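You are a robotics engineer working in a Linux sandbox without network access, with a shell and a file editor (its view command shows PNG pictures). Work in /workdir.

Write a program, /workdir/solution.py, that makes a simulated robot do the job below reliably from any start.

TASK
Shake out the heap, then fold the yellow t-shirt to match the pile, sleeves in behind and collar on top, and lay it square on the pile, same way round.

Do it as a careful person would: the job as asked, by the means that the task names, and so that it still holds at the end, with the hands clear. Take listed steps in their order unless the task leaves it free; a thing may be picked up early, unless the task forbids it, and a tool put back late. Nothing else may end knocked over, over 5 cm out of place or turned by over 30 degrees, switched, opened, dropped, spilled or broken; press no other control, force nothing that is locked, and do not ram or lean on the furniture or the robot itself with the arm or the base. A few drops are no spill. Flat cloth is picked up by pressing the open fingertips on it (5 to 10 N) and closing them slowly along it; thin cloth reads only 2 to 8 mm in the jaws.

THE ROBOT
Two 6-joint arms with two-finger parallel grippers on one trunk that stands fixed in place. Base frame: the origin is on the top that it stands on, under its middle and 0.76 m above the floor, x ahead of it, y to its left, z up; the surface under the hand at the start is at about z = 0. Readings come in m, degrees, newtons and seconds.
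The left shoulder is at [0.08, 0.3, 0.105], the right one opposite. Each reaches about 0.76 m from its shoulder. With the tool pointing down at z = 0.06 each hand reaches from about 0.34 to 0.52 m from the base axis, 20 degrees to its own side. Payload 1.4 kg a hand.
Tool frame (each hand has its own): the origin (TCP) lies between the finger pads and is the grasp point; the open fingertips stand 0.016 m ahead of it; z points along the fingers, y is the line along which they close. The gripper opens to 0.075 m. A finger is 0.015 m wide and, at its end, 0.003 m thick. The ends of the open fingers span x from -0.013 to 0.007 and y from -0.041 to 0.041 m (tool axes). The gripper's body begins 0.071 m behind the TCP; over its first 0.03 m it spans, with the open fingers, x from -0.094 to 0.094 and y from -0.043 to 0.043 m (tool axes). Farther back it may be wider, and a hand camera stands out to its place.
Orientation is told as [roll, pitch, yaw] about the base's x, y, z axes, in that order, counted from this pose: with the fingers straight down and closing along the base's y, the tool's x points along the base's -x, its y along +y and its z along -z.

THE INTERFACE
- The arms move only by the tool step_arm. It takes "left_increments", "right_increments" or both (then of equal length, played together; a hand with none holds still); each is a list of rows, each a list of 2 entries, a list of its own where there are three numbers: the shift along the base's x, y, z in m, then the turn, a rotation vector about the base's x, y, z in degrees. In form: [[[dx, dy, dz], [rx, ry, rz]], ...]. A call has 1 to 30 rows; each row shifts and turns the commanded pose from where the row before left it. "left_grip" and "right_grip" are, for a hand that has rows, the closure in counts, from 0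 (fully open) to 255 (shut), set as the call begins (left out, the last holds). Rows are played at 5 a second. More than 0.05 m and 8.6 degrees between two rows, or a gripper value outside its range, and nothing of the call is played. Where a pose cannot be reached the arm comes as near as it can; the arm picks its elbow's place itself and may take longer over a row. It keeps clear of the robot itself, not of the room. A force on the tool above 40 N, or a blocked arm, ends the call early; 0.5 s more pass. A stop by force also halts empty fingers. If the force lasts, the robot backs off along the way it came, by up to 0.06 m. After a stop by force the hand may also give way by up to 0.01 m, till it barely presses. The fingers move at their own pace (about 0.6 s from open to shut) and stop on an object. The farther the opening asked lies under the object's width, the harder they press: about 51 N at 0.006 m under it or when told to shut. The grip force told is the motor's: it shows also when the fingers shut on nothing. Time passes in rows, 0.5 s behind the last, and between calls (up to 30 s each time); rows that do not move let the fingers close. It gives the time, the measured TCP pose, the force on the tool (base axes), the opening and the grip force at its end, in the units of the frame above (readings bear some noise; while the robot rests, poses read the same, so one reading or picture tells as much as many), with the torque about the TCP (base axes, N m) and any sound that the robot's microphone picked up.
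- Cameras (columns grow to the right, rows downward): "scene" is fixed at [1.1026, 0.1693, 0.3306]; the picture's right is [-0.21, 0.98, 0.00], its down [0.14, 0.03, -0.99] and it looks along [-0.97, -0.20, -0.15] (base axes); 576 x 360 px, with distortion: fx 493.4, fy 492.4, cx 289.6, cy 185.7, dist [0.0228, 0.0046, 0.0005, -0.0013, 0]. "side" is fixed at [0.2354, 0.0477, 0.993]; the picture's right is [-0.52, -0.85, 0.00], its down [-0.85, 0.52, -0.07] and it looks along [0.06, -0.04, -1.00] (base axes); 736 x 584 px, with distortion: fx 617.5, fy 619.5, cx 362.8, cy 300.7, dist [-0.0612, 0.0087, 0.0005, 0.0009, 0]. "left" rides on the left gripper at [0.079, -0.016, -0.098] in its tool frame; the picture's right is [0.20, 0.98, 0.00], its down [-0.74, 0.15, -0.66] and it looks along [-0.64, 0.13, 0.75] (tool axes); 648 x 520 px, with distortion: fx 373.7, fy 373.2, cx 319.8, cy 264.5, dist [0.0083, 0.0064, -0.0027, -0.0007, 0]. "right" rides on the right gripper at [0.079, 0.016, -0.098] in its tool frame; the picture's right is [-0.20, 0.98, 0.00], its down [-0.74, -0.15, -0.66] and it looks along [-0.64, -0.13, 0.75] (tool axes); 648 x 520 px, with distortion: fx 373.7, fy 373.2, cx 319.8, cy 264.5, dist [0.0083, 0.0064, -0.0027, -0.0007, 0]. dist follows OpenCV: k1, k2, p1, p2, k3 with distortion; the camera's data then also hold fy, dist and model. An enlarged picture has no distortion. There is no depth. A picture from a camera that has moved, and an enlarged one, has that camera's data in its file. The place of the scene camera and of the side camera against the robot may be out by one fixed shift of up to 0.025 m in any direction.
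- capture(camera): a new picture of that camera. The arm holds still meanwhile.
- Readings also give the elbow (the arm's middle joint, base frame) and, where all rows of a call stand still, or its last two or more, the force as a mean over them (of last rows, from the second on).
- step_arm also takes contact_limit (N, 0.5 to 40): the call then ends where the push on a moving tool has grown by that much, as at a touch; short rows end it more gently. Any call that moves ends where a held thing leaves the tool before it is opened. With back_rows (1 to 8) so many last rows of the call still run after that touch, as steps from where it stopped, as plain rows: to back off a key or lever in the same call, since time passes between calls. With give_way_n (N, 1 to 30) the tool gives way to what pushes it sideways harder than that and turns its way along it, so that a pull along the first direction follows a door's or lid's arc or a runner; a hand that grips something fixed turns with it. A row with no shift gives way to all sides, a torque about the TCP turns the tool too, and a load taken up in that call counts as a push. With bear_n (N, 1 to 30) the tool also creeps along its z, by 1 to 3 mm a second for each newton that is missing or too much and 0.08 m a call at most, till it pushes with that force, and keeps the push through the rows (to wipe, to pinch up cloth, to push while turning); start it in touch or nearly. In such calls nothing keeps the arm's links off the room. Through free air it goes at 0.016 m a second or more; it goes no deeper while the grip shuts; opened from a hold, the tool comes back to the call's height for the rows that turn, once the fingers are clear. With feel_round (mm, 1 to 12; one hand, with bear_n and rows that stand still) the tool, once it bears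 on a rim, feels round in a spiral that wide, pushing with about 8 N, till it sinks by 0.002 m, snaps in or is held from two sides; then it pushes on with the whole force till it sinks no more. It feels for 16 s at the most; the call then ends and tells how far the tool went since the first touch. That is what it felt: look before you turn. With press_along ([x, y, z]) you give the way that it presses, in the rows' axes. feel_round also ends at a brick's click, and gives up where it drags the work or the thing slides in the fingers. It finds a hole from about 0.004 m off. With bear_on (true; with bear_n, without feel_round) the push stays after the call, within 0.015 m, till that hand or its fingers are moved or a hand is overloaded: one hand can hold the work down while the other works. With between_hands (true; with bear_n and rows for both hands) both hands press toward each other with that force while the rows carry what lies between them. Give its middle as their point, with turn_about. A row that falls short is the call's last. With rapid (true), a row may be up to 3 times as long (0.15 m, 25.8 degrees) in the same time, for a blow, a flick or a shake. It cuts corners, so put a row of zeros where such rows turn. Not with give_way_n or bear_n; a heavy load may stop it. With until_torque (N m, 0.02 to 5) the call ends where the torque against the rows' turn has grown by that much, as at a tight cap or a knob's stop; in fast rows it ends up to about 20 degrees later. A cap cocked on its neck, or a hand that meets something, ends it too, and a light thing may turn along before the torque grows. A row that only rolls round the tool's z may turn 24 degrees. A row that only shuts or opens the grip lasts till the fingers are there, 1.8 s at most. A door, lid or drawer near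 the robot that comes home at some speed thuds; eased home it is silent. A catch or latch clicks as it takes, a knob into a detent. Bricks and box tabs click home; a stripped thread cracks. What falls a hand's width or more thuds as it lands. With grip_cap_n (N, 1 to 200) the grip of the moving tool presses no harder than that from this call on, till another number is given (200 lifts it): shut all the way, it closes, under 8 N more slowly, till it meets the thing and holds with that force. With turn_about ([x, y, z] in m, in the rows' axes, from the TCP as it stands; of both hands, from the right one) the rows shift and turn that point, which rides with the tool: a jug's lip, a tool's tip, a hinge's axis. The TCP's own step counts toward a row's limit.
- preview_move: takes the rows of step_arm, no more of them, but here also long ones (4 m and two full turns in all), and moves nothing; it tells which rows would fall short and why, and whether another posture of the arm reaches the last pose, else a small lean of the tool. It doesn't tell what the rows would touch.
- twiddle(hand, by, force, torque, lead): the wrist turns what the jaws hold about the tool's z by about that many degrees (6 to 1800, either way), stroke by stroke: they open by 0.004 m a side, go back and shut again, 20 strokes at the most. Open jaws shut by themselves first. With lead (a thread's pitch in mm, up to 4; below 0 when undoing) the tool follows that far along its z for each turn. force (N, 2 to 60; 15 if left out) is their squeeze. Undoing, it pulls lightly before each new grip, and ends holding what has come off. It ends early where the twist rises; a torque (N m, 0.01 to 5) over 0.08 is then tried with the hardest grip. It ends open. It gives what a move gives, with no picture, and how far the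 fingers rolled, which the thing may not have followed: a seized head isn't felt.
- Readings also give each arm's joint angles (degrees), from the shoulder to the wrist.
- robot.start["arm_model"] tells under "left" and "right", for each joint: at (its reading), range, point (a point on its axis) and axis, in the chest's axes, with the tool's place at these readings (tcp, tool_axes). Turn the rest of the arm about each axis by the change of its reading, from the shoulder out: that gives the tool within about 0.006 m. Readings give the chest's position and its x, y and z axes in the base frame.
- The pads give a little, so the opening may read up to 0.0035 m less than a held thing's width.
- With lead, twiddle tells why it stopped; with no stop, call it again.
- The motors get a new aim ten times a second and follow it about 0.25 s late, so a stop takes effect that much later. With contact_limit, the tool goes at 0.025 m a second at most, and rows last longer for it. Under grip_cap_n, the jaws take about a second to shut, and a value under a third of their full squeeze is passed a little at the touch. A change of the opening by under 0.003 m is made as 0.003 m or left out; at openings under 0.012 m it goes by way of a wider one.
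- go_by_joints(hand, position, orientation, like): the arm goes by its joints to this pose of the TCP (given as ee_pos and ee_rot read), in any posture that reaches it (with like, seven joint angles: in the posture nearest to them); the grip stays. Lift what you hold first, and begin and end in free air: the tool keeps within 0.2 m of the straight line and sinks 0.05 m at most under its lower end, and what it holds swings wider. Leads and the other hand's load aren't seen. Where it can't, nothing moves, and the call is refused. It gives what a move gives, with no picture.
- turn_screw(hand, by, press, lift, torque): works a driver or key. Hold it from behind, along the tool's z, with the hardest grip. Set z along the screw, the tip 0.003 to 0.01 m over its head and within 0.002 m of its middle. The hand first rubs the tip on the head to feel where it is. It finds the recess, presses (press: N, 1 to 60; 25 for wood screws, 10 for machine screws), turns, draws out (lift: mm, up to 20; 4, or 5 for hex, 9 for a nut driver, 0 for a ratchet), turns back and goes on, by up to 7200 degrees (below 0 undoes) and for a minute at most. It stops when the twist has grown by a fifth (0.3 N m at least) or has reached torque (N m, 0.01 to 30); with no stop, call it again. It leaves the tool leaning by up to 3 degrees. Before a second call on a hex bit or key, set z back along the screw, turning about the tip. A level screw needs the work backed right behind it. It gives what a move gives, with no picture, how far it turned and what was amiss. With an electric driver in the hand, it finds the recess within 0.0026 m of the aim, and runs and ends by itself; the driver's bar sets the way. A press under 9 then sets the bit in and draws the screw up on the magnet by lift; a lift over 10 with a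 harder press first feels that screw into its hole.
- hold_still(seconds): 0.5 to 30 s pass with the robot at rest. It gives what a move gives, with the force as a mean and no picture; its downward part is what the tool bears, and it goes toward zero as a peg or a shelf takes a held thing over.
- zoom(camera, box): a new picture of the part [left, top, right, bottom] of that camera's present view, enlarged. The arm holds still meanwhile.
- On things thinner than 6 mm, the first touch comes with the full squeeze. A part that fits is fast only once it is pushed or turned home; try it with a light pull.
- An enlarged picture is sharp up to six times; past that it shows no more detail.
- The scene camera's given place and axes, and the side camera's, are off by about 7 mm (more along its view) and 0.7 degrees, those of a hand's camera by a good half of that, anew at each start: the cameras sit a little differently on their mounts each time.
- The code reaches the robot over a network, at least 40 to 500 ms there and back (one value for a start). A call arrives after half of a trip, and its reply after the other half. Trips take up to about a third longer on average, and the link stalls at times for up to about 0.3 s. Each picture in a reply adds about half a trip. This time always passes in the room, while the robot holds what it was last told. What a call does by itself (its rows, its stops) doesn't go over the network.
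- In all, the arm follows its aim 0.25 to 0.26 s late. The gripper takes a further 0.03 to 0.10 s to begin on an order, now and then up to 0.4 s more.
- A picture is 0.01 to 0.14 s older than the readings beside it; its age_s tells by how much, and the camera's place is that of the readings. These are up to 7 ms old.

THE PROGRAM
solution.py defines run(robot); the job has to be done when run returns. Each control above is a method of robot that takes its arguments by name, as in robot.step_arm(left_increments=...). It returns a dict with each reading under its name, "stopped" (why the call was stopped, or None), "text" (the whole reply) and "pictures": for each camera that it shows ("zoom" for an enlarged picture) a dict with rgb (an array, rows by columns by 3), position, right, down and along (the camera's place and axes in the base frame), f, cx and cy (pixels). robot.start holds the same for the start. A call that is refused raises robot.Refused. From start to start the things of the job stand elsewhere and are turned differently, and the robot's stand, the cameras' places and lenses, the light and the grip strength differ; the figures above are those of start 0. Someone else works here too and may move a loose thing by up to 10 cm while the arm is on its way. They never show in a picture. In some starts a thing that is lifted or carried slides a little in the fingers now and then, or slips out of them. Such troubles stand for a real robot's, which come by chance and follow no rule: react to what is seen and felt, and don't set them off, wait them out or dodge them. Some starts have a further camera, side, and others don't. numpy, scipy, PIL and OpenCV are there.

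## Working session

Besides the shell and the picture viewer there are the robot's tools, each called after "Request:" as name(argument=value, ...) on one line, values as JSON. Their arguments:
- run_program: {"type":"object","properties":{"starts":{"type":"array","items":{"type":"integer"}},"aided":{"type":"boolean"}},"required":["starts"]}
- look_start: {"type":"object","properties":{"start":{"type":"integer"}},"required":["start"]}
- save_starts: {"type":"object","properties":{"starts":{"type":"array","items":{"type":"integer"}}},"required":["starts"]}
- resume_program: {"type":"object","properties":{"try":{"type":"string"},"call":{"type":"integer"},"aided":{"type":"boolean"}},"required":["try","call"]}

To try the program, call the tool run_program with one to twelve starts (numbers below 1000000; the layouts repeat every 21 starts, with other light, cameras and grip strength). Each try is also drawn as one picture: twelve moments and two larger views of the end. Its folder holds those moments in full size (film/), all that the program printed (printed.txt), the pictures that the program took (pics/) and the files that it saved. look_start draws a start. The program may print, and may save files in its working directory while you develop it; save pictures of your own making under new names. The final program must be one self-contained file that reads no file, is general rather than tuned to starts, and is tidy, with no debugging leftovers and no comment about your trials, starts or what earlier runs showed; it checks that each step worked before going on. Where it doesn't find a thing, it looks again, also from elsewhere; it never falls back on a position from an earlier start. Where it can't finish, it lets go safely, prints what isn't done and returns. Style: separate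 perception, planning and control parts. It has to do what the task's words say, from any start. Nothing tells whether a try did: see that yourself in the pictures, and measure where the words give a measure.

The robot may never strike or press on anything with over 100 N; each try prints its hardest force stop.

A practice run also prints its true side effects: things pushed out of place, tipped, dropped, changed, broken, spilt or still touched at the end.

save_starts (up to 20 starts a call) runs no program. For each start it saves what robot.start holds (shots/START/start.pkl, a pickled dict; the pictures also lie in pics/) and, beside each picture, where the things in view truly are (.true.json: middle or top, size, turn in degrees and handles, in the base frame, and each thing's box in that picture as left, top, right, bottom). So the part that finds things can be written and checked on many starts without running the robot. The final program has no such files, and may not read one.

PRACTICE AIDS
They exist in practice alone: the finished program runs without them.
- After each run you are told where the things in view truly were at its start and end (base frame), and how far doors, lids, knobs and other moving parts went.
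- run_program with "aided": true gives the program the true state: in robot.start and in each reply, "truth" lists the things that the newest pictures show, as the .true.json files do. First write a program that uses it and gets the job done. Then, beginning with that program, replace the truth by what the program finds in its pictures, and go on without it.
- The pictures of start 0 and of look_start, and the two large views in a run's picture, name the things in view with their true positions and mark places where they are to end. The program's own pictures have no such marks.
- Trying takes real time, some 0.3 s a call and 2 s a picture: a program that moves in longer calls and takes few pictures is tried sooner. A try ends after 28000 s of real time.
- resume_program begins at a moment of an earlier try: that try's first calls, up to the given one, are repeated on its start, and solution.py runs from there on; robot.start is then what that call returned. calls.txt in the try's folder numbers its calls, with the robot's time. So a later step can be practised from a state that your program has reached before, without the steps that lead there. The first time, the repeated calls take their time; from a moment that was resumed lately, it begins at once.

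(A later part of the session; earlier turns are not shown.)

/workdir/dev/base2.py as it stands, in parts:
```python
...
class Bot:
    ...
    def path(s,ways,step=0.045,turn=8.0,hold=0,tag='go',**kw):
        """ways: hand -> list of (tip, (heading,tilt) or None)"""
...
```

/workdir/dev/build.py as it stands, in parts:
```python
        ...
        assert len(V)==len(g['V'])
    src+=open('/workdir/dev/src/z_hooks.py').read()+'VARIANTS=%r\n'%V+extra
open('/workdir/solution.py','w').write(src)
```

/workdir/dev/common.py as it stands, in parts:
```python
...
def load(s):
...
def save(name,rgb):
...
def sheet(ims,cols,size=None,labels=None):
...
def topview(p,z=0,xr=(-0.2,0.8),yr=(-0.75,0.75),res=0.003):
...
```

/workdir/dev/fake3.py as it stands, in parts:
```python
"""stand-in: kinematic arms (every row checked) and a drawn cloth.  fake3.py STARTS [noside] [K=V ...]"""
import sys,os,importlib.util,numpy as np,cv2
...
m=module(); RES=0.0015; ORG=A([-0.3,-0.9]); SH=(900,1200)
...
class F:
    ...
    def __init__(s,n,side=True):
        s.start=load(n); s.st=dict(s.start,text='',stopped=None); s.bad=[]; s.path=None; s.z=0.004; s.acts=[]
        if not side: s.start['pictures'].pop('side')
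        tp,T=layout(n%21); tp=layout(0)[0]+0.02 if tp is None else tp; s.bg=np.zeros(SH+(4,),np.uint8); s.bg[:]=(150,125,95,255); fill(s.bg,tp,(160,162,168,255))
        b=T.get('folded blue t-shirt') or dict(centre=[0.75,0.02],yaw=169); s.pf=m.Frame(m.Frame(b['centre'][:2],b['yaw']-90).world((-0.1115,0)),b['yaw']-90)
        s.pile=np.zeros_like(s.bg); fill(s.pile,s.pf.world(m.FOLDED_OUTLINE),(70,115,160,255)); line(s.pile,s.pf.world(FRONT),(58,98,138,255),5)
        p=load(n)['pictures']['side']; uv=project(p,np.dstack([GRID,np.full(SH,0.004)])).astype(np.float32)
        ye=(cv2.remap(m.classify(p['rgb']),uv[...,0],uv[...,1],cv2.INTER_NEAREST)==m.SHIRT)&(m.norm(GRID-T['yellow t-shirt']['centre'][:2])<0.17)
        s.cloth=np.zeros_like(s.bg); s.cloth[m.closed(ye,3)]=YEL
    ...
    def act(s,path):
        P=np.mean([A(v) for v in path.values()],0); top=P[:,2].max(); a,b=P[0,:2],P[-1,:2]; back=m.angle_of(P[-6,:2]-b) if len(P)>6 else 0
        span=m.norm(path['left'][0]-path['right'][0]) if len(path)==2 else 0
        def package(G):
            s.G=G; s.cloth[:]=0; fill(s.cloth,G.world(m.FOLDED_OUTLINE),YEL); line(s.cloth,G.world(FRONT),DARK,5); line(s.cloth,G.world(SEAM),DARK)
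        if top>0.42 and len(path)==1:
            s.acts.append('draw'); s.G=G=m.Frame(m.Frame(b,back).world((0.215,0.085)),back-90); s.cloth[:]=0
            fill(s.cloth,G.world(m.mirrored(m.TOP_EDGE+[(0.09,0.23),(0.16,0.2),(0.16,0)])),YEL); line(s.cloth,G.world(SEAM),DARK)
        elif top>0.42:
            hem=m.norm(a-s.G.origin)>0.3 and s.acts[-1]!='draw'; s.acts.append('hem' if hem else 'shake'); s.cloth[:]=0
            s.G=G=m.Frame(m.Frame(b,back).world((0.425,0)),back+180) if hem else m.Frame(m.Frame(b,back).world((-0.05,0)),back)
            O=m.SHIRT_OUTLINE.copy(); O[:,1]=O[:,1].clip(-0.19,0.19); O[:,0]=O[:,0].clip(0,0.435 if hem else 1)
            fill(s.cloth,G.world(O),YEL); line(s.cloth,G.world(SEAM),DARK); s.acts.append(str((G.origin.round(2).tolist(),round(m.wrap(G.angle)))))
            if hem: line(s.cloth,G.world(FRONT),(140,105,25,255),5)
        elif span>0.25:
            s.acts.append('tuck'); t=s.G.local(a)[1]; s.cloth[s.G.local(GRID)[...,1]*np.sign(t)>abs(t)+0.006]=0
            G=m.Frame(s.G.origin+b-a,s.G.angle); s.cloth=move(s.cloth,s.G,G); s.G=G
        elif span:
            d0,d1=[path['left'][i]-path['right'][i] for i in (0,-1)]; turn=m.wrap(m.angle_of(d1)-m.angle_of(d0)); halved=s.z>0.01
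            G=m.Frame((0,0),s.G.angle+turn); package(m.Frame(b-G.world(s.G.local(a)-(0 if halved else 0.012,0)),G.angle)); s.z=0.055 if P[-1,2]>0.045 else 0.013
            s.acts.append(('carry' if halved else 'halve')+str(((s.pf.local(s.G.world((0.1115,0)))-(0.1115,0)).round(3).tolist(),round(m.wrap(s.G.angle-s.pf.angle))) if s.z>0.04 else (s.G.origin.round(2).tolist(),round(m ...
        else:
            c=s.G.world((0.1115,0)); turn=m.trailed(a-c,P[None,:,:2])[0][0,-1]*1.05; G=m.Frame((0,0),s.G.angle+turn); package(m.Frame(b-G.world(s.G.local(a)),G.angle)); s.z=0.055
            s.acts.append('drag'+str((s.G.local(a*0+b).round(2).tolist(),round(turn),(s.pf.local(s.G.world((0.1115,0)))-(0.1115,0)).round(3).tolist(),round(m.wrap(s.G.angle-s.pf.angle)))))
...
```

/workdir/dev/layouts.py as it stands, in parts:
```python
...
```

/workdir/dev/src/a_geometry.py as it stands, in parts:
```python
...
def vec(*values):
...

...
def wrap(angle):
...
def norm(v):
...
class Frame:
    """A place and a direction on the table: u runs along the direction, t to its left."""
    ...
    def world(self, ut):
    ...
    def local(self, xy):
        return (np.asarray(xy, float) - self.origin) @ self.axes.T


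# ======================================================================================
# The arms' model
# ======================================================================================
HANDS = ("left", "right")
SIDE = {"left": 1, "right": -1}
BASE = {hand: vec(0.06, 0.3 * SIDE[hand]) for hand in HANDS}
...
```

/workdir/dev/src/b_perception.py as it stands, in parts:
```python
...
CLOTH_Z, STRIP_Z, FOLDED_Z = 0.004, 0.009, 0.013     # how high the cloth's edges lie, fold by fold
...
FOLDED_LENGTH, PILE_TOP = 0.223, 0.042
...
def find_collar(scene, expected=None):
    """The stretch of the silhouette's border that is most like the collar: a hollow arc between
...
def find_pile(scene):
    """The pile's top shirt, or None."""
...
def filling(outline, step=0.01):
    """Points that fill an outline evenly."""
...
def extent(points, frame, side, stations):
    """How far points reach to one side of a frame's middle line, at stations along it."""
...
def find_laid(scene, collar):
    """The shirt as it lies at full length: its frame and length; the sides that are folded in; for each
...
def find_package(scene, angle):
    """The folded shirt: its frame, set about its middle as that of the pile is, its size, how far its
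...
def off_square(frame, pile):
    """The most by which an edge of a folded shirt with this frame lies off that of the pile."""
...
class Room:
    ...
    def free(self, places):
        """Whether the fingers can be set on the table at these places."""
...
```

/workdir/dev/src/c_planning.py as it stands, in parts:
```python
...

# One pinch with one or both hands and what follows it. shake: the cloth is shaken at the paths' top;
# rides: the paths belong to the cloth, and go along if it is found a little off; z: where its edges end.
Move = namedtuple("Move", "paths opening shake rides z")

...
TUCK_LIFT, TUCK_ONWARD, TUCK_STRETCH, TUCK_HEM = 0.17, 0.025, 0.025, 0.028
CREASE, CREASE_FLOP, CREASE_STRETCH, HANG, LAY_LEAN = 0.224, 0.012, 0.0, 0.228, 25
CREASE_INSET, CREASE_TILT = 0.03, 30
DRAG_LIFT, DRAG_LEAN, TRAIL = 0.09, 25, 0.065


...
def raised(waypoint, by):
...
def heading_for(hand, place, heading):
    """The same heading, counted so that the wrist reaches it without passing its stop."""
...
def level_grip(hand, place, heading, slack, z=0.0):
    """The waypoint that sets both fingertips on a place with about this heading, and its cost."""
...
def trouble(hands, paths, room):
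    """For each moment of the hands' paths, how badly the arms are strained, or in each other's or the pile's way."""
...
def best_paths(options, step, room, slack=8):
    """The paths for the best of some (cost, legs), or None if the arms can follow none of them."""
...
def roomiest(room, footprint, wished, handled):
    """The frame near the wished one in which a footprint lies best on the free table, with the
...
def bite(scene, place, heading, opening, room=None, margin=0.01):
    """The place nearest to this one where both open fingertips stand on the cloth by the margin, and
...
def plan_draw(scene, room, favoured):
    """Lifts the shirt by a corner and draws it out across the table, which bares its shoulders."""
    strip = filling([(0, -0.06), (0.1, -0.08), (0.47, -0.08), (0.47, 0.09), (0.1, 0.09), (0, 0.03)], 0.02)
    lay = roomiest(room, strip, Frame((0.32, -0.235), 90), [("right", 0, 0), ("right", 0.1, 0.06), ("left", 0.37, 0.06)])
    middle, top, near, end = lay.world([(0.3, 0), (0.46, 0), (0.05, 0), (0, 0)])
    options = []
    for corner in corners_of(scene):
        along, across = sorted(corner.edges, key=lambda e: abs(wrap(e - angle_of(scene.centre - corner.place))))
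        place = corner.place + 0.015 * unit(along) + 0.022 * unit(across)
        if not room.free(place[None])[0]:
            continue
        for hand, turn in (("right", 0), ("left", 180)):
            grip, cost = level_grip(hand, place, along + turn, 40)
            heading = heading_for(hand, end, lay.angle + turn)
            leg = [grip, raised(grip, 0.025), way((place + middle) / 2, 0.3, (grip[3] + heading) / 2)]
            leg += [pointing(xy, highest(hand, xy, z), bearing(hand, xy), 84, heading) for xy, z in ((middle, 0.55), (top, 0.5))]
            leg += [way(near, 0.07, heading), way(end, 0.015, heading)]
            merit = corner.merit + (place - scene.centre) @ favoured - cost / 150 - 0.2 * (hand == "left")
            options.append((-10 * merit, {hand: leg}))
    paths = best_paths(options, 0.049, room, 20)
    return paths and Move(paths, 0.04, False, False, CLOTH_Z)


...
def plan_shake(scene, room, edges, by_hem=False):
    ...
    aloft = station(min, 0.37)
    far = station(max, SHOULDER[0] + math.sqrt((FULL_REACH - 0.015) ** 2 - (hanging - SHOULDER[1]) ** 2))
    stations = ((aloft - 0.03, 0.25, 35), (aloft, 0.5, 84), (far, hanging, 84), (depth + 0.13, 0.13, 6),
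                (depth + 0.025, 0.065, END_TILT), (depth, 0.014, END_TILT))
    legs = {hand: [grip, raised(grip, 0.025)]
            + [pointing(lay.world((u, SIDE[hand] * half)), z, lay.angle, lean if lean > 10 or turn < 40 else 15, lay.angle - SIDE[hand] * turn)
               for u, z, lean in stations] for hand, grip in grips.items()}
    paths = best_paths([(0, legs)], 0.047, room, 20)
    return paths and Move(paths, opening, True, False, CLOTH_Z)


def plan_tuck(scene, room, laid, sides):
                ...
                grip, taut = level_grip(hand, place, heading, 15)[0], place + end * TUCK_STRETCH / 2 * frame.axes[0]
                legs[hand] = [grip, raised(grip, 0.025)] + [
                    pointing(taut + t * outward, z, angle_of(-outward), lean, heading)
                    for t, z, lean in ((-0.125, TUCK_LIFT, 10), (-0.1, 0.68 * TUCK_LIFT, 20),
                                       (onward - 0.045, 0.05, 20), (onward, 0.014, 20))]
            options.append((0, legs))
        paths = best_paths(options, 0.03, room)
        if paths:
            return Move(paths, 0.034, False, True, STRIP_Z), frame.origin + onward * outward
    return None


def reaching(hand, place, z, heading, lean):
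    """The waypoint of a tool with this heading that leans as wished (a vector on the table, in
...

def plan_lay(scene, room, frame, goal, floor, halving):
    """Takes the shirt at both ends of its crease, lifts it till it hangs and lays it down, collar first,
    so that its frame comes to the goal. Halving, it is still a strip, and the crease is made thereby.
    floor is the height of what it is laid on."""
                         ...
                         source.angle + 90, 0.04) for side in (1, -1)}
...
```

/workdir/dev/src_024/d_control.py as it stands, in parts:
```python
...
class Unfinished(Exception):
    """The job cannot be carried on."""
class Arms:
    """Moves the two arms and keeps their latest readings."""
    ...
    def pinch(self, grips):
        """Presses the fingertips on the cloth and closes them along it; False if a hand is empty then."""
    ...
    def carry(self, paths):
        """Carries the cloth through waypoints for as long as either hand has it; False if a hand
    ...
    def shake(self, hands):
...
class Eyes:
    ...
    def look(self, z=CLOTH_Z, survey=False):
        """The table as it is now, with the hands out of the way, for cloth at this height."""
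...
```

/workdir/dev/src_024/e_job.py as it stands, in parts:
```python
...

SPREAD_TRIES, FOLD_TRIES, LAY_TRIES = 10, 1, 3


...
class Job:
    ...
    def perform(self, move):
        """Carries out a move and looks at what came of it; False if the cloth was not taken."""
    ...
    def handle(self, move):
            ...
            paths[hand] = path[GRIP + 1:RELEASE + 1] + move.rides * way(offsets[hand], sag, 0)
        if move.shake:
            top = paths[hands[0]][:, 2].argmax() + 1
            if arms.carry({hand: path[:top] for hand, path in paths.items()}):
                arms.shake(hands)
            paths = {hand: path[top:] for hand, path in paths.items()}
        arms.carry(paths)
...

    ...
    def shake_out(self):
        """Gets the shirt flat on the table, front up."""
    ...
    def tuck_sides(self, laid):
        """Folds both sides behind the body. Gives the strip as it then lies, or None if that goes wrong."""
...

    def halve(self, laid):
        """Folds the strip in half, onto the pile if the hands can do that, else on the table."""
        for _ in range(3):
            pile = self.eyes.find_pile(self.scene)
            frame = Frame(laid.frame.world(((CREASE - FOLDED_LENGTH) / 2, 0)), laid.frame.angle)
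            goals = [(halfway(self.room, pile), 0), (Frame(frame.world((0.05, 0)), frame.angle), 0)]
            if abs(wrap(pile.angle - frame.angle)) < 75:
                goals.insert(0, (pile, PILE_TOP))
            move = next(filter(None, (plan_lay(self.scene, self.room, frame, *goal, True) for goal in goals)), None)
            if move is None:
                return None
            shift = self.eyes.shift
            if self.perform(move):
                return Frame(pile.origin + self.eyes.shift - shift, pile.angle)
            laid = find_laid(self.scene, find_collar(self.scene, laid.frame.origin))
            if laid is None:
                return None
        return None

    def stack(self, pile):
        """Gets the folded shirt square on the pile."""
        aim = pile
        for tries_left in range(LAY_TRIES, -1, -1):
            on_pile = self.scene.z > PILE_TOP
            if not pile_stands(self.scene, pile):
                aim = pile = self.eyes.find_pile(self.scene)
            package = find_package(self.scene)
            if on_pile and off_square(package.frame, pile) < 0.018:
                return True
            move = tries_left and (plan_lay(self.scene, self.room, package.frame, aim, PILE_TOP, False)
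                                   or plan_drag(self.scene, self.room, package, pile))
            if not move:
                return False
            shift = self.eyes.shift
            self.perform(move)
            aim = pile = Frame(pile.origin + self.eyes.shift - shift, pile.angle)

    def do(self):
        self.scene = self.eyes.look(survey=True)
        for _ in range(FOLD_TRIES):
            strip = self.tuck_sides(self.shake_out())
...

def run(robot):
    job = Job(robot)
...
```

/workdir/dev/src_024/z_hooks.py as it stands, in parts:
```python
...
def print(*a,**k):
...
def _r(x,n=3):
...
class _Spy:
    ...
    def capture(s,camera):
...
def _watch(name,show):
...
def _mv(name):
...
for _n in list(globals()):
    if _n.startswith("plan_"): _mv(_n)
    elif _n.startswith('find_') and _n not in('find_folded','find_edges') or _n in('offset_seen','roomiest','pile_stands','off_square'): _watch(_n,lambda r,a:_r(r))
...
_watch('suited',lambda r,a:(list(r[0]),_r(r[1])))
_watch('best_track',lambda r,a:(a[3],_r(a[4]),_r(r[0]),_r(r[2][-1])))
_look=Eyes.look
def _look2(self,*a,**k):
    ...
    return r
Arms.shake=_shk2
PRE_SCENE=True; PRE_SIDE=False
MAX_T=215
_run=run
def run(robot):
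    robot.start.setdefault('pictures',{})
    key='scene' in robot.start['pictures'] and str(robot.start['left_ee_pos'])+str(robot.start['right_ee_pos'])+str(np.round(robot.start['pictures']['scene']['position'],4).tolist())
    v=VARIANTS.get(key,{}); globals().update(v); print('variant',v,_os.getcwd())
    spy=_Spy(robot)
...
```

```bash
cd /workdir/dev; python3 build.py final; python3 - <<'E'
import json,numpy as np,glob
from fake3 import *
for s in range(21):
    T={}
    for f in glob.glob(f'/workdir/shots/{s}/pics/*.true.json'):
        for t in json.load(open(f))['things']: T[t['name']]=t
    b=T.get('folded blue t-shirt')
    if not b: print(s,'none'); continue
    P=m.Frame(m.Frame(b['centre'][:2],b['yaw']-90).world((-0.1115,0)),b['yaw']-90)
    o=[]
    for nm,u in (('sh',0.07),('cr',0.2)):
        pts=P.world([(u,0.06),(u,-0.06)])
        o.append(nm+' L%s R%s'%(np.round(m.norm(pts-m.BASE['left']),2),np.round(m.norm(pts-m.BASE['right']),2)))
    near=[(k,np.round(t['centre'][:2],2).tolist()) for k,t in T.items() if 'shirt' not in k and np.linalg.norm(np.array(t['centre'][:2])-b['centre'][:2])<0.33]
    print(s,b['centre'][:2],'dir',round(m.wrap(b['yaw']+90)),*o,near)
E
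cd /workdir/dev; python3 - <<'E'
from common import *
ims=[]
for s in (0,1,3,7,12,16,8,14):
    p=load(s)['pictures']['side']; im=topview(p,0,(-0.1,0.9),(-0.75,0.45),0.003).copy(); cv2.putText(im,str(s),(4,20),0,0.7,(255,0,0),2); ims.append(im)
save('m.png',sheet(ims,4))
E
```

```text
0 [0.313, -0.337] dir -134 sh L[0.65 0.76] R[0.18 0.29] cr L[0.6  0.71] R[0.28 0.36] [('orange', [0.35, -0.66]), ('glass', [0.07, -0.48]), ('water carafe', [0.15, -0.59])]
1 [0.344, -0.373] dir -128 sh L[0.7 0.8] R[0.22 0.34] cr L[0.64 0.75] R[0.29 0.39] [('glass', [0.08, -0.54])]
2 [0.339, 0.272] dir -10 sh L[0.32 0.33] R[0.59 0.71] cr L[0.2  0.21] R[0.56 0.68] [('glass', [0.64, 0.23])]
3 [0.418, -0.363] dir -149 sh L[0.7  0.82] R[0.29 0.38] cr L[0.69 0.81] R[0.4  0.47] [('glass', [0.15, -0.52])]
4 [0.324, 0.264] dir 23 sh L[0.33 0.28] R[0.62 0.69] cr L[0.24 0.16] R[0.52 0.61] [('glass', [0.62, 0.26])]
5 [0.299, 0.301] dir 20 sh L[0.3  0.27] R[0.63 0.72] cr L[0.2  0.14] R[0.54 0.64] []
6 [0.307, 0.287] dir 2 sh L[0.3  0.29] R[0.6  0.71] cr L[0.18 0.16] R[0.55 0.66] [('glass', [0.63, 0.27])]
7 [0.342, -0.329] dir -142 sh L[0.64 0.76] R[0.21 0.3 ] cr L[0.61 0.73] R[0.32 0.39] [('water carafe', [0.15, -0.59]), ('glass', [0.07, -0.51])]
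8 [0.713, -0.03] dir -101 sh L[0.69 0.8 ] R[0.63 0.74] cr L[0.65 0.77] R[0.71 0.81] [('glass', [0.66, -0.35])]
9 [0.35, 0.301] dir 18 sh L[0.35 0.32] R[0.66 0.74] cr L[0.24 0.19] R[0.56 0.66] [('glass', [0.65, 0.26]), ('water carafe', [0.66, 0.38])]
10 [0.356, 0.271] dir 10 sh L[0.36 0.33] R[0.62 0.72] cr L[0.24 0.2 ] R[0.54 0.65] [('water carafe', [0.66, 0.38]), ('glass', [0.66, 0.23])]
11 [0.325, -0.281] dir -121 sh L[0.62 0.71] R[0.19 0.3 ] cr L[0.54 0.65] R[0.29 0.37] []
12 [0.325, -0.364] dir -104 sh L[0.72 0.78] R[0.22 0.33] cr L[0.61 0.69] R[0.23 0.34] []
13 [0.309, -0.342] dir -139 sh L[0.65 0.76] R[0.18 0.28] cr L[0.61 0.72] R[0.28 0.36] [('orange', [0.28, -0.66]), ('glass', [0.02, -0.45])]
14 none
15 [0.319, 0.272] dir -15 sh L[0.3  0.32] R[0.58 0.69] cr L[0.17 0.2 ] R[0.56 0.68] [('glass', [0.64, 0.28])]
16 [0.427, -0.306] dir -115 sh L[0.69 0.78] R[0.3  0.41] cr L[0.61 0.72] R[0.36 0.46] [('glass', [0.17, -0.47])]
17 [0.359, -0.322] dir -121 sh L[0.67 0.76] R[0.23 0.34] cr L[0.59 0.7 ] R[0.31 0.4 ] [('glass', [0.16, -0.49])]
18 [0.426, -0.307] dir -144 sh L[0.65 0.77] R[0.3  0.38] cr L[0.65 0.77] R[0.41 0.47] []
19 [0.338, 0.268] dir -5 sh L[0.33 0.33] R[0.59 0.7 ] cr L[0.2 0.2] R[0.55 0.66] [('glass', [0.61, 0.26])]
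20 [0.325, -0.264] dir -136 sh L[0.58 0.69] R[0.2  0.28] cr L[0.54 0.66] R[0.32 0.37] []
```

View /workdir/dev/out/m.png

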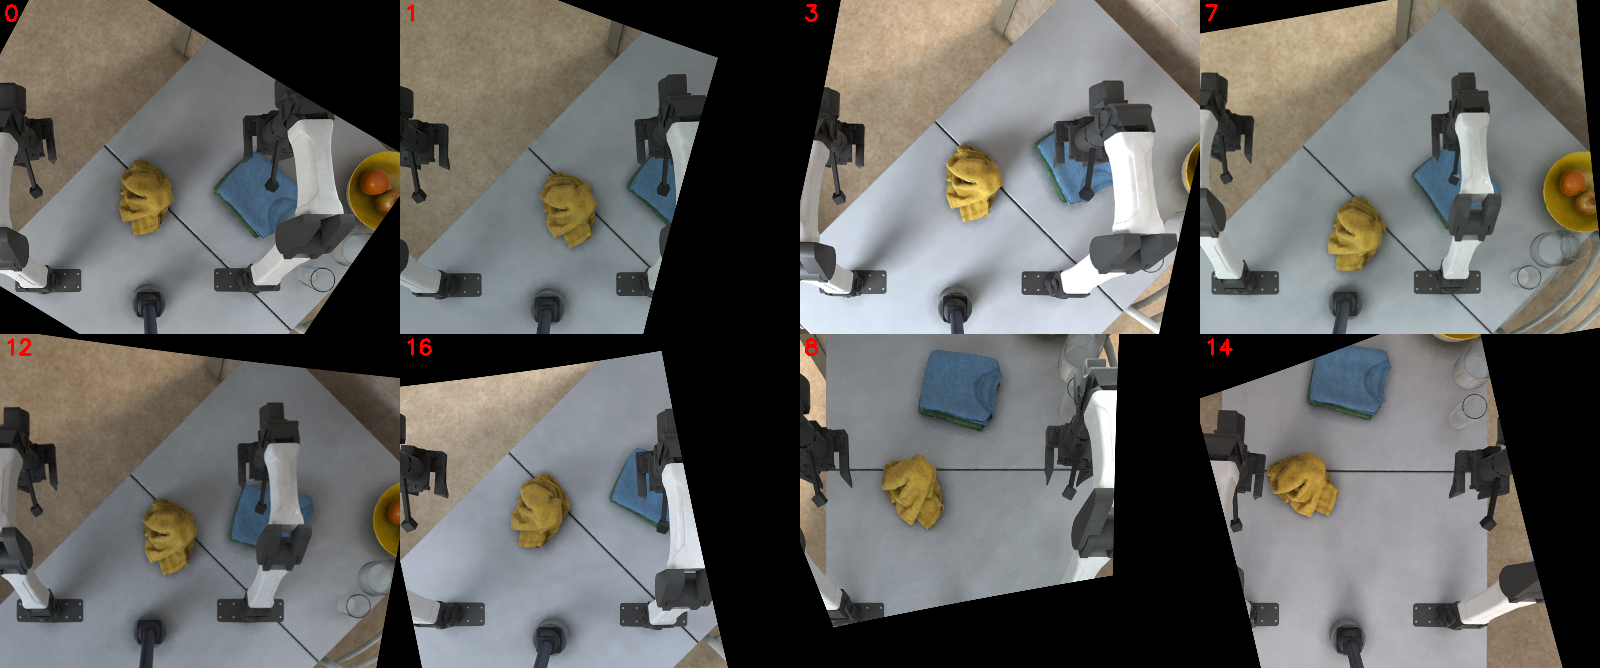

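```bash
cd /workdir/dev; cp -r src src_028; python3 - <<'E'
import re
p='src/c_planning.py'; s=open(p).read()
i=s.index('def plan_lay(')
s=s[:i]+'''def plan_pair(scene, room, source, stations, pinch):
    """Paths that take the folded cloth near both its sides, abreast of a frame, and bring that frame
    through stations: (frame, height, the fingers' lean toward the collar). None if the arms cannot."""
    ground = PILE_TOP * (scene.z > PILE_TOP)
    places = {side: bite(scene, source.world((0, side * (extent(scene.points, source, side, [0])[0] - pinch.inset))),
                         source.angle + pinch.turn, pinch.opening) for side in (1, -1)}
    if not (ground or room.free(list(places.values())).all()):
        return None

    def leg(hand, side, turn):
        held = source.local(places[side]) + (0, side * pinch.stretch / 2)
        heading = heading_for(hand, places[side], source.angle + pinch.turn + turn)
        grip = level_grip(hand, places[side], heading, 15, ground)[0]
        return np.array([grip, raised(grip, 0.025)] + [
            reaching(hand, frame.world(held), z, heading + wrap(frame.angle - source.angle),
                     vec(-lean, -side * pinch.splay) @ frame.axes) for frame, z, lean in stations])

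    options = []
    for side in (1, -1):
        for legs in itertools.product(*([leg(hand, side * SIDE[hand], turn) for turn in (0, 180)] for hand in HANDS)):
            options.append((np.sqrt(trouble(HANDS, np.array(legs), room)).mean(), dict(zip(HANDS, legs))))
    options.sort(key=lambda option: option[0])
    return best_paths([(0, legs) for rough, legs in options[:2] if rough < min(options[0][0] + 30, 60)], 0.03, room, 12)


def between(start, end):
    """Frames from one to another, both included, that turn by little from each to the next."""
    twist = wrap(end.angle - start.angle)
    return [Frame(start.origin + share * (end.origin - start.origin), start.angle + share * twist)
            for share in np.linspace(0, 1, 2 + int(abs(twist) / 30))]


def plan_halve(scene, room, laid, goal):
    """Takes the strip at both ends of its crease, lifts it toward the collar till the hem hangs behind
    the chest, and draws it down again by the crease, so that its frame comes to the goal."""
    source, target = laid.frame.ahead(CREASE), goal.ahead(CREASE)
    stations = [(source.ahead(-0.085), 0.6 * HALVE_LIFT, 0)]
    if abs(wrap(goal.angle - laid.frame.angle)) < 20:
        stations += [(source.ahead(-0.17), HALVE_LIFT, 0)]
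    else:
        stations += [(frame, FREE_LIFT, 0) for frame in between(source.ahead(-0.17), target.ahead(-0.25))]
    stations += [(target.ahead(u), z, lean) for u, z, lean in ((-0.17, HALVE_BACK, 10), (-0.04, 0.055, 25), (0, 0.022, 25))]
    paths = plan_pair(scene, room, source, stations, BY_CREASE)
    return paths and Move(paths, BY_CREASE.opening, False, True, FOLDED_Z)


def plan_carry(scene, room, package, goal, floor):
    """Takes the folded shirt below its shoulders, lifts it till it hangs and lays it down, crease first,
    so that its frame comes to the goal. floor is the height of what it is laid on."""
    source, target, hang = package.frame.ahead(CARRY_U), goal.ahead(CARRY_U), package.length - CARRY_U
    ground = PILE_TOP * (scene.z > PILE_TOP)
    for run in (hang - CARRY_AHEAD, hang - 0.05):
        stations = [(source.ahead(0.06), ground + hang - 0.02, CARRY_LEAN)]
        stations += [(frame, max(floor, ground) + hang + 0.025, CARRY_LEAN)
                     for frame in between(source.ahead(0.08), target.ahead(run - 0.015))]
        stations += [(target.ahead(u), floor + z, lean) for u, z, lean in (
            (run, hang - 0.015, CARRY_LEAN), (0.5 * run, 0.62 * hang, CARRY_LEAN), (0.015, 0.055, 25), (0, 0.03, 15))]
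        paths = plan_pair(scene, room, source, stations, BY_SHOULDERS)
        if paths:
            return Move(paths, BY_SHOULDERS.opening, False, True, floor + FOLDED_Z)
    return None


def halfway(room, pile):
    """A frame on the table, turned about as the pile is, in which either hand gets at either shoulder."""
    angle = math.copysign(90, wrap(pile.angle))
    footprint = filling([(-0.04, -0.1), (FOLDED_LENGTH, -0.1), (FOLDED_LENGTH, 0.1), (-0.04, 0.1)], 0.02)
    handled = [(hand, u, side * 0.07) for hand in HANDS for side in (1, -1) for u in (CARRY_U, FOLDED_LENGTH)]
    return roomiest(room, footprint, Frame((0.33, 0), angle).ahead(-0.12), handled)
'''
s=s.replace('''CREASE, CREASE_FLOP, CREASE_STRETCH, HANG, LAY_LEAN = 0.224, 0.012, 0.0, 0.228, 25
CREASE_INSET, CREASE_TILT = 0.03, 30
DRAG_LIFT, DRAG_LEAN, TRAIL = 0.09, 25, 0.065
''','''CREASE, HALVE_LIFT, HALVE_BACK, FREE_LIFT, HALVE_DRAG = 0.224, 0.2, 0.175, 0.235, 0.14
CARRY_U, CARRY_AHEAD, CARRY_LEAN = 0.07, 0.025, 30

# How two hands take the folded cloth. inset: from its sides; turn: the heading against its length;
# splay: how far the grippers lean apart; stretch: by how much the hands draw it taut.
Pinch = namedtuple("Pinch", "inset opening turn splay stretch")
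BY_CREASE, BY_SHOULDERS = Pinch(0.03, 0.036, 90, 30, 0), Pinch(0.028, 0.034, 0, 10, 0)
''')
open(p,'w').write(s)

p='src/a_geometry.py'; s=open(p).read()
s=s.replace('''        return (np.asarray(xy, float) - self.origin) @ self.axes.T
''','''        return (np.asarray(xy, float) - self.origin) @ self.axes.T

    def ahead(self, u):
        return Frame(self.world((u, 0)), self.angle)
''')
open(p,'w').write(s)

p='src/e_job.py'; s=open(p).read()
i=s.index('    def halve(self'); j=s.index('def run(robot)')
s=s[:i]+'''    def halve(self, laid):
        """Folds the strip in half. Gives the direction in which it then lies, or None if that goes wrong."""
        for _ in range(3):
            pile = self.eyes.find_pile(self.scene)
            goals = [laid.frame.ahead(drag) for drag in (HALVE_DRAG, HALVE_DRAG - 0.03)]
            if abs(wrap(pile.angle - laid.frame.angle)) > 60 and TWIST_EARLY:
                goals.insert(0, halfway(self.room, pile))
            for goal in goals:
                move = plan_halve(self.scene, self.room, laid, goal)
                if move:
                    break
            else:
                return None
            if self.perform(move):
                return goal.angle
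            laid = find_laid(self.scene, find_collar(self.scene, laid.frame.origin))
            if laid is None:
                return None
        return None

    def stack(self, angle):
        """Gets the folded shirt, which lies in about this direction, square on the pile."""
        pile = None
        for tries_left in range(LAY_TRIES, -1, -1):
            on_pile = self.scene.z > PILE_TOP
            if not on_pile:
                pile = self.eyes.find_pile(self.scene)
            package = find_package(self.scene, angle)
            if package.misfit > 0.012:
                return False
            if on_pile and off_square(package.frame, pile) < 0.015:
                return True
            if not tries_left:
                return False
            goals = [(pile, PILE_TOP)] + [(halfway(self.room, pile), 0)] * (not on_pile)
            for goal, floor in goals:
                move = plan_carry(self.scene, self.room, package, goal, floor)
                if move:
                    break
            else:
                return False
            shift = self.eyes.shift
            angle = goal.angle if self.perform(move) else package.frame.angle
            pile = Frame(pile.origin + self.eyes.shift - shift, pile.angle)

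    def do(self):
        self.scene = self.eyes.look(survey=True)
        for _ in range(FOLD_TRIES):
            strip = self.tuck_sides(self.shake_out())
            angle = strip and self.halve(strip)
            if angle is not None and self.stack(angle):
                return
        raise Unfinished("the t-shirt does not lie neatly on the pile")


'''+s[j:]
s=s.replace("SPREAD_TRIES, FOLD_TRIES, LAY_TRIES = 10, 1, 3","SPREAD_TRIES, FOLD_TRIES, LAY_TRIES = 10, 1, 3\nTWIST_EARLY = True")
open(p,'w').write(s)

p='src/z_hooks.py'; s=open(p).read()
s=s.replace("_watch('best_track',lambda r,a:(a[3],_r(a[4]),_r(r[0]),_r(r[2][-1])))\n","")
s=s.replace('''if _n.startswith("plan_"): _mv(_n)''','''if _n.startswith("plan_") and _n!='plan_pair': _mv(_n)''')
open(p,'w').write(s)

p='fake3.py'; s=open(p).read()
s=s.replace("(0 if halved else 0.012,0)","(0,0)")
open(p,'w').write(s)
E
sed -n 90,120p fake3.py; python3 build.py; time python3 fake3.py 2,4,5,15 2>&1 | cut -c1-600
```

```text
    for n in eval('['+sys.argv[1]+']'):
        d=f'/workdir/runs/fk_start{n}'; os.system(f'rm -rf {d}; mkdir -p {d}'); os.chdir(d); m=module(); f=F(n,'noside' not in sys.argv)
        for kv in sys.argv[2:]:
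            if '=' in kv: setattr(m,kv.split('=')[0],eval(kv.split('=')[1])); m.VARIANTS={}
        m.run(f); log=open('log.txt').read()
        print(n,'t=%.0f'%f.st['time_s'],' '.join(f.acts),[l for l in log.split('\n') if 'Not done' in l or 'Error' in l])
        for b in f.bad[:4]: print('      ',b)
2 t=142 draw shake ([0.17, -0.02], 3) hem ([0.6, 0.0], -180) tuck tuck halve([0.46, -0.0], 180) carry([-0.002, -0.0], 0) []
       (0, 1, 'r row 24 [0.3  0.16 0.47] margin 31 jump 27 crowd 0')
4 t=143 draw shake ([0.14, 0.0], 0) hem ([0.6, 0.0], -180) tuck tuck halve([0.46, 0.0], -180) carry([-0.001, -0.001], 0) []
5 t=141 draw shake ([0.17, -0.04], 6) hem ([0.6, 0.0], -180) tuck tuck halve([0.46, 0.0], -180) carry([-0.003, -0.001], 0) []
15 t=143 draw shake ([0.17, -0.02], 3) hem ([0.59, -0.04], 174) tuck tuck halve([0.46, -0.02], 174) carry([-0.002, -0.0], 0) []
       (0, 1, 'r row 24 [0.32 0.14 0.47] margin 30 jump 26 crowd 0')
real	1m12.094s
user	1m52.554s
sys	0m1.659s
```

```bash
cd /workdir/dev; export OMP_NUM_THREADS=1; (python3 fake3.py 0,1,3,7,12,16,8 > out/a.txt 2>&1 &  python3 fake3.py 11,13,17,18,20,14,9 TWIST_EARLY=False > out/b.txt 2>&1; wait); cut -c1-330 out/a.txt out/b.txt; grep -hE "MOVE (halve|carry)|none (halve|carry)" ../runs/fk_start{0,1,3,12,8,11,18,9}/log.txt | cut -c1-250
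```

```text
0 t=152 draw shake ([0.14, 0.07], -27) hem ([0.56, -0.09], 165) tuck tuck halve([0.35, -0.14], 93) carry([-0.003, 0.002], 1) []
       (1, 1, 'l row 9 [0.57 0.05 0.25] margin 5 jump 26 crowd 0')
       (5, 1, 'r row 8 [ 0.53 -0.05  0.14] margin 33 jump 25 crowd 0')
1 t=164 draw shake ([0.11, 0.07], -27) hem ([0.54, -0.15], 159) tuck tuck halve([0.35, -0.14], 97) carry([0.0, -0.003], 1) []
       (5, 1, 'r row 8 [ 0.51 -0.1   0.14] margin 26 jump 25 crowd 0')
3 t=151 draw shake ([0.13, 0.09], -27) hem ([0.57, -0.08], 168) tuck tuck halve([0.35, -0.14], 93) carry([-0.004, 0.002], 0) []
       (0, 1, 'r row 28 [0.3  0.19 0.47] margin 31 jump 27 crowd 0')
       (5, 1, 'r row 8 [ 0.53 -0.04  0.14] margin 32 jump 24 crowd 0')
7 t=159 draw shake ([0.14, 0.07], -24) hem ([0.57, -0.08], 168) tuck tuck halve([0.34, -0.14], 92) carry([0.003, -0.004], 0) []
       (5, 1, 'r row 8 [ 0.53 -0.04  0.14] margin 32 jump 24 crowd 0')
12 t=155 draw shake ([0.11, 0.07], -27) hem ([0.54, -0.15], 159) tuck tuck halve([0.35, -0.14], 96) carry([-0.002, -0.005], 0) []
       (0, 1, 'r row 27 [0.23 0.22 0.47] margin 32 jump 27 crowd 0')
       (5, 1, 'r row 8 [ 0.51 -0.1   0.14] margin 24 jump 26 crowd 0')
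16 t=147 draw shake ([0.14, -0.1], 21) hem ([0.58, -0.04], 174) tuck tuck halve([0.35, -0.14], 94) carry([-0.001, 0.002], 0) []
8 t=187 draw shake ([0.17, 0.0], 0) hem ([0.6, 0.0], -180) tuck tuck halve([0.35, -0.14], 93) carry([0.34, -0.12], 90) carry([0.34, -0.12], 90) carry([0.33, -0.12], 90) ['Not done: the t-shirt does not lie neatly on the pile']
       (0, 1, 'r row 26 [0.32 0.2  0.47] margin 32 jump 28 crowd 0')
11 t=175 draw shake ([0.21, 0.05], -30) shake ([0.14, 0.09], -24) hem ([0.56, -0.08], 165) tuck tuck halve([0.43, -0.05], 165) carry([-0.006, 0.003], 0) []
       (8, 1, 'r row 8 [ 0.53 -0.01  0.14] margin 39 jump 24 crowd 0')
13 t=169 draw shake ([0.14, 0.07], -30) hem ([0.54, -0.13], 162) tuck tuck halve([0.4, -0.08], 162) carry([0.33, -0.15], 93) carry([-0.003, 0.002], 0) []
       (0, 1, 'r row 29 [0.22 0.23 0.47] margin 32 jump 28 crowd 0')
17 t=152 draw shake ([0.15, 0.08], -24) hem ([0.58, -0.06], 171) tuck tuck halve([0.44, -0.04], 171) carry([-0.006, 0.001], -1) []
       (1, 1, 'l row 8 [0.55 0.11 0.25] margin 5 jump 26 crowd 0')
       (5, 1, 'r row 8 [ 0.54 -0.02  0.14] margin 36 jump 26 crowd 0')
       (9, 1, 'l row 7 [ 0.39 -0.39  0.18] margin -5 jump 7 crowd 0')
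18 t=170 draw shake ([0.15, -0.1], 18) hem ([0.58, -0.04], 174) tuck tuck halve([0.45, -0.02], 174) carry([0.34, -0.12], 90) carry([-0.003, -0.001], 0) []
20 t=198 draw shake ([0.21, 0.02], -27) shake ([0.14, 0.1], -24) hem ([0.56, -0.07], 168) tuck tuck halve([0.42, -0.04], 168) carry([0.33, -0.09], 90) carry([-0.003, -0.0], 0) []
       (1, 4, 'l row 4 [0.61 0.02 0.43] margin -2 jump 10 crowd 0')
14 t=178 draw shake ([0.17, 0.0], 0) hem ([0.6, 0.0], -180) tuck tuck halve([0.46, 0.0], -180) carry([0.33, -0.12], 89) carry([0.34, -0.12], 90) carry([0.33, -0.12], 90) ['Not done: the t-shirt does not lie neatly on the pile']
       (0, 1, 'r row 27 [0.32 0.2  0.47] margin 35 jump 27 crowd 0')
9 t=147 draw shake ([0.17, -0.01], 3) hem ([0.6, 0.0], -180) tuck tuck halve([0.46, -0.0], 180) carry([-0.011, 0.002], 0) []
    MOVE halve   cpu 2.0 {'l': [[0.35,0.02,0.0,74.98,-41.32,-0.05],[0.38,0.1,0.02,-2.3,-17.78,-45.88]],'r': [[0.32,-0.08,0.0,75.02,29.23,-0.02],[0.28,0.1,0.02,14.2,43.54,5.82]]}
    MOVE carry   cpu 1.2 {'l': [[0.27,-0.07,0.0,-85.46,22.77,0.01],[0.23,-0.32,0.07,-144.35,36.53,38.61]],'r': [[0.4,-0.06,0.0,-76.9,-23.91,-0.04],[0.32,-0.41,0.07,-129.26,-1.71,9.66]]}
    MOVE halve   cpu 1.8 {'l': [[0.34,-0.01,0.0,68.83,-38.24,-0.02],[0.37,0.1,0.02,0.63,-19.74,-44.19]],'r': [[0.3,-0.11,0.0,68.82,36.24,-0.02],[0.27,0.09,0.02,16.87,41.24,0.01]]}
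    MOVE carry   cpu 1.7 {'l': [[0.27,-0.08,0.0,-82.41,24.26,0.04],[0.27,-0.37,0.07,-145.71,41.09,52.36]],'r': [[0.4,-0.06,0.0,-76.7,-23.94,-0.08],[0.37,-0.44,0.07,-123.73,1.43,7.17]]}
    MOVE halve   cpu 1.7 {'l': [[0.35,0.02,0.0,73.09,-37.75,-0.02],[0.38,0.1,0.02,-2.23,-18.71,-43.89]],'r': [[0.33,-0.08,0.0,78.08,35.88,0.01],[0.28,0.1,0.02,13.51,43.55,6.48]]}
    MOVE carry   cpu 2.2 {'l': [[0.27,-0.07,0.0,-82.56,34.1,0.06],[0.34,-0.33,0.07,-157.96,18.92,56.55]],'r': [[0.4,-0.06,0.0,99.99,35.83,0.01],[0.41,-0.44,0.07,37.62,3.22,-2.47]]}
    MOVE halve   cpu 1.9 {'l': [[0.34,-0.01,0.0,68.96,-41.34,-0.02],[0.37,0.1,0.02,1.1,-20.04,-43.43]],'r': [[0.3,-0.11,0.0,68.78,29.2,0.01],[0.27,0.09,0.02,17.61,42.68,0.76]]}
    MOVE carry   cpu 2.2 {'l': [[0.27,-0.08,0.0,-83.83,23.51,-0.0],[0.25,-0.39,0.07,-133.8,50.28,41.96]],'r': [[0.39,-0.06,0.0,-77.74,-27.61,-0.08],[0.37,-0.42,0.07,-98.19,1.08,8.15]]}
    MOVE halve   cpu 1.9 {'l': [[0.36,0.05,0.0,80.25,-37.68,0.01],[0.38,0.1,0.02,-2.56,-18.74,-44.21]],'r': [[0.36,-0.05,0.0,90.07,36.17,0.03],[0.28,0.1,0.02,13.54,43.4,5.99]]}
    none carry   cpu 5.4 None
    MOVE carry   cpu 1.2 {'l': [[0.27,-0.07,0.0,-85.95,22.05,-0.02],[0.27,-0.05,0.03,-91.09,23.54,16.21]],'r': [[0.4,-0.06,0.0,-75.67,-22.89,-0.09],[0.39,-0.05,0.03,-82.19,-6.07,-5.64]]}
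    none carry   cpu 2.8 None
    MOVE carry   cpu 0.7 {'l': [[0.4,-0.05,0.0,68.94,-30.97,0.04],[0.39,-0.05,0.03,80.01,-26.92,3.24]],'r': [[0.27,-0.05,0.0,92.59,10.5,-0.04],[0.27,-0.05,0.03,93.52,-1.35,-16.37]]}
    none carry   cpu 2.5 None
    MOVE carry   cpu 0.7 {'l': [[0.39,-0.05,0.0,68.81,-31.26,0.03],[0.39,-0.05,0.03,80.07,-27.41,3.38]],'r': [[0.27,-0.05,0.0,92.83,9.74,-0.07],[0.27,-0.05,0.03,93.41,-1.46,-16.21]]}
    MOVE halve   cpu 1.4 {'l': [[0.35,0.03,0.0,75.18,-41.31,-0.01],[0.21,0.07,0.02,64.87,-37.88,-26.16]],'r': [[0.32,-0.07,0.0,74.8,29.17,0.0],[0.19,-0.03,0.02,84.19,37.38,-26.73]]}
    MOVE carry   cpu 3.1 {'l': [[0.37,0.03,0.0,4.33,-15.79,-0.29],[0.35,-0.35,0.07,-156.67,49.57,48.34]],'r': [[0.33,-0.09,0.0,-25.62,-3.49,-0.04],[0.24,-0.28,0.07,-108.39,-21.31,15.71]]}
    MOVE halve   cpu 1.6 {'l': [[0.35,0.04,0.0,79.0,-40.07,0.01],[0.21,0.06,0.02,65.27,-36.34,-22.39]],'r': [[0.34,-0.06,0.0,83.77,33.91,-0.01],[0.2,-0.05,0.02,92.82,35.55,-27.35]]}
    none carry   cpu 6.1 None
    MOVE carry   cpu 1.8 {'l': [[0.37,0.05,0.0,4.47,-16.28,-0.24],[0.39,-0.05,0.03,-86.18,33.33,-0.61]],'r': [[0.36,-0.08,0.0,157.12,-0.55,-0.25],[0.27,-0.05,0.03,95.32,-2.11,-24.24]]}
    MOVE carry   cpu 2.0 {'l': [[0.27,-0.05,0.0,69.61,-41.71,-0.17],[0.35,-0.28,0.07,30.51,-18.9,-43.44]],'r': [[0.39,-0.05,0.0,84.67,41.37,-0.01],[0.42,-0.38,0.07,42.64,-0.36,-3.01]]}
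    MOVE halve   cpu 1.7 {'l': [[0.36,0.06,0.0,78.62,-23.73,-0.0],[0.22,0.06,0.02,67.34,-30.03,-19.47]],'r': [[0.36,-0.05,0.0,-80.23,-41.31,-0.02],[0.22,-0.05,0.02,-69.73,-32.18,13.7]]}
    MOVE carry   cpu 3.0 {'l': [[0.38,0.06,0.0,14.99,-18.06,-0.19],[0.37,0.37,0.07,19.11,14.92,-10.23]],'r': [[0.38,-0.06,0.0,-14.35,-14.62,0.2],[0.41,0.25,0.07,4.92,39.53,38.34]]}
```

```bash
cd /workdir/dev; python3 - <<'E'
p='src/c_planning.py'; s=open(p).read()
s=s.replace('''shake: the cloth is shaken at the paths' top;
# rides: the paths belong to the cloth, and go along if it is found a little off; z: where its edges end.
Move = namedtuple("Move", "paths opening shake rides z")''','''aloft: what is done at the paths' top;
# rides: the paths belong to the cloth, and go along if it is found a little off; z: where its edges end.
Move = namedtuple("Move", "paths opening aloft rides z")
GO_ON, REST, SHAKE = range(3)''')
s=s.replace("Move(paths, 0.04, False, False, CLOTH_Z)","Move(paths, 0.04, GO_ON, False, CLOTH_Z)")
s=s.replace("Move(paths, opening, True, False, CLOTH_Z)","Move(paths, opening, SHAKE, False, CLOTH_Z)")
s=s.replace("Move(paths, 0.034, False, True, STRIP_Z)","Move(paths, 0.034, GO_ON, True, STRIP_Z)")
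s=s.replace("opening, False, True,","opening, REST, True,")
open(p,'w').write(s)
p='src/e_job.py'; s=open(p).read()
s=s.replace('''        if move.shake:
            top = paths[hands[0]][:, 2].argmax() + 1
            if arms.carry({hand: path[:top] for hand, path in paths.items()}):
                arms.shake(hands)
''','''        if move.aloft != GO_ON:
            heights = paths[hands[0]][:, 2]
            top = np.flatnonzero(heights > heights.max() - 0.001)[-1] + 1
            if arms.carry({hand: path[:top] for hand, path in paths.items()}) and move.aloft == SHAKE:
                arms.shake(hands)
''')
open(p,'w').write(s)
p='src/z_hooks.py'; s=open(p).read()
s=s.replace('''Arms.shake=_shk2
''','''Arms.shake=_shk2
_cry=Arms.carry
def _cry2(self,paths):
    r=_cry(self,paths)
    if PRE_SCENE and 0.15<next(iter(paths.values()))[-1][2]<0.3: self.robot.capture('scene')
    return r
Arms.carry=_cry2
''').replace("MAX_T=215","MAX_T=205")
open(p,'w').write(s)
E
cat > v29.py <<'E'
V={26:dict(),27:dict(HALVE_LIFT=0.18,HALVE_BACK=0.15),31:dict(HALVE_LIFT=0.22,HALVE_BACK=0.19),2:dict(CARRY_U=0.06),4:dict(CARRY_U=0.085),19:dict(CREASE=0.214),
3:dict(),12:dict(),16:dict(),34:dict(TWIST_EARLY=False),39:dict(TWIST_EARLY=False),20:dict(TWIST_EARLY=False)}
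E
python3 build.py v29.py; OMP_NUM_THREADS=1 python3 fake3.py 27 | cut -c1-300; grep -E "carry  " ../runs/fk_start27/log.txt | tail -5 | cut -c1-200
```

```text
27 t=145 draw shake ([0.18, -0.02], 0) hem ([0.6, 0.0], -180) tuck tuck halve([0.46, 0.0], -180) carry([-0.003, 0.0], 0) []
[84] carry   t=117.0 w=13 |l9 [0.529,0.052,0.179] [-13,42,83] F[1,0,-1] g0.004 |r9 [0.529,-0.052,0.179] [10,45,-85] F[0,0,0] g0.004  
[86] carry   t=120.4 w=13 |l13 [0.219,0.052,0.021] [-23,33,65] F[1,0,-1] g0.004 |r13 [0.219,-0.052,0.021] [15,32,-69] F[0,0,0] g0.004  
    MOVE carry   cpu 2.0 {'l': [[0.38,0.06,0.0,4.81,-0.47,-0.17],[0.34,0.35,0.07,3.33,14.91,-10.12]],'r': [[0.38,-0.06,0.0,-19.33,-21.69,0.16],[0.34,0.23,0.07,-3.05,25.98,30.07]]}
[97] carry   t=137.4 w=15 |l24 [0.234,0.346,0.216] [-10,-31,5] F[1,0,-1] g0.004 |r24 [0.238,0.224,0.216] [35,-35,-8] F[0,0,0] g0.004  
[99] carry   t=140.2 w=15 |l10 [0.344,0.35,0.071] [-10,-15,3] F[1,0,-1] g0.004 |r10 [0.348,0.228,0.071] [30,-26,-3] F[0,0,0] g0.004  
```

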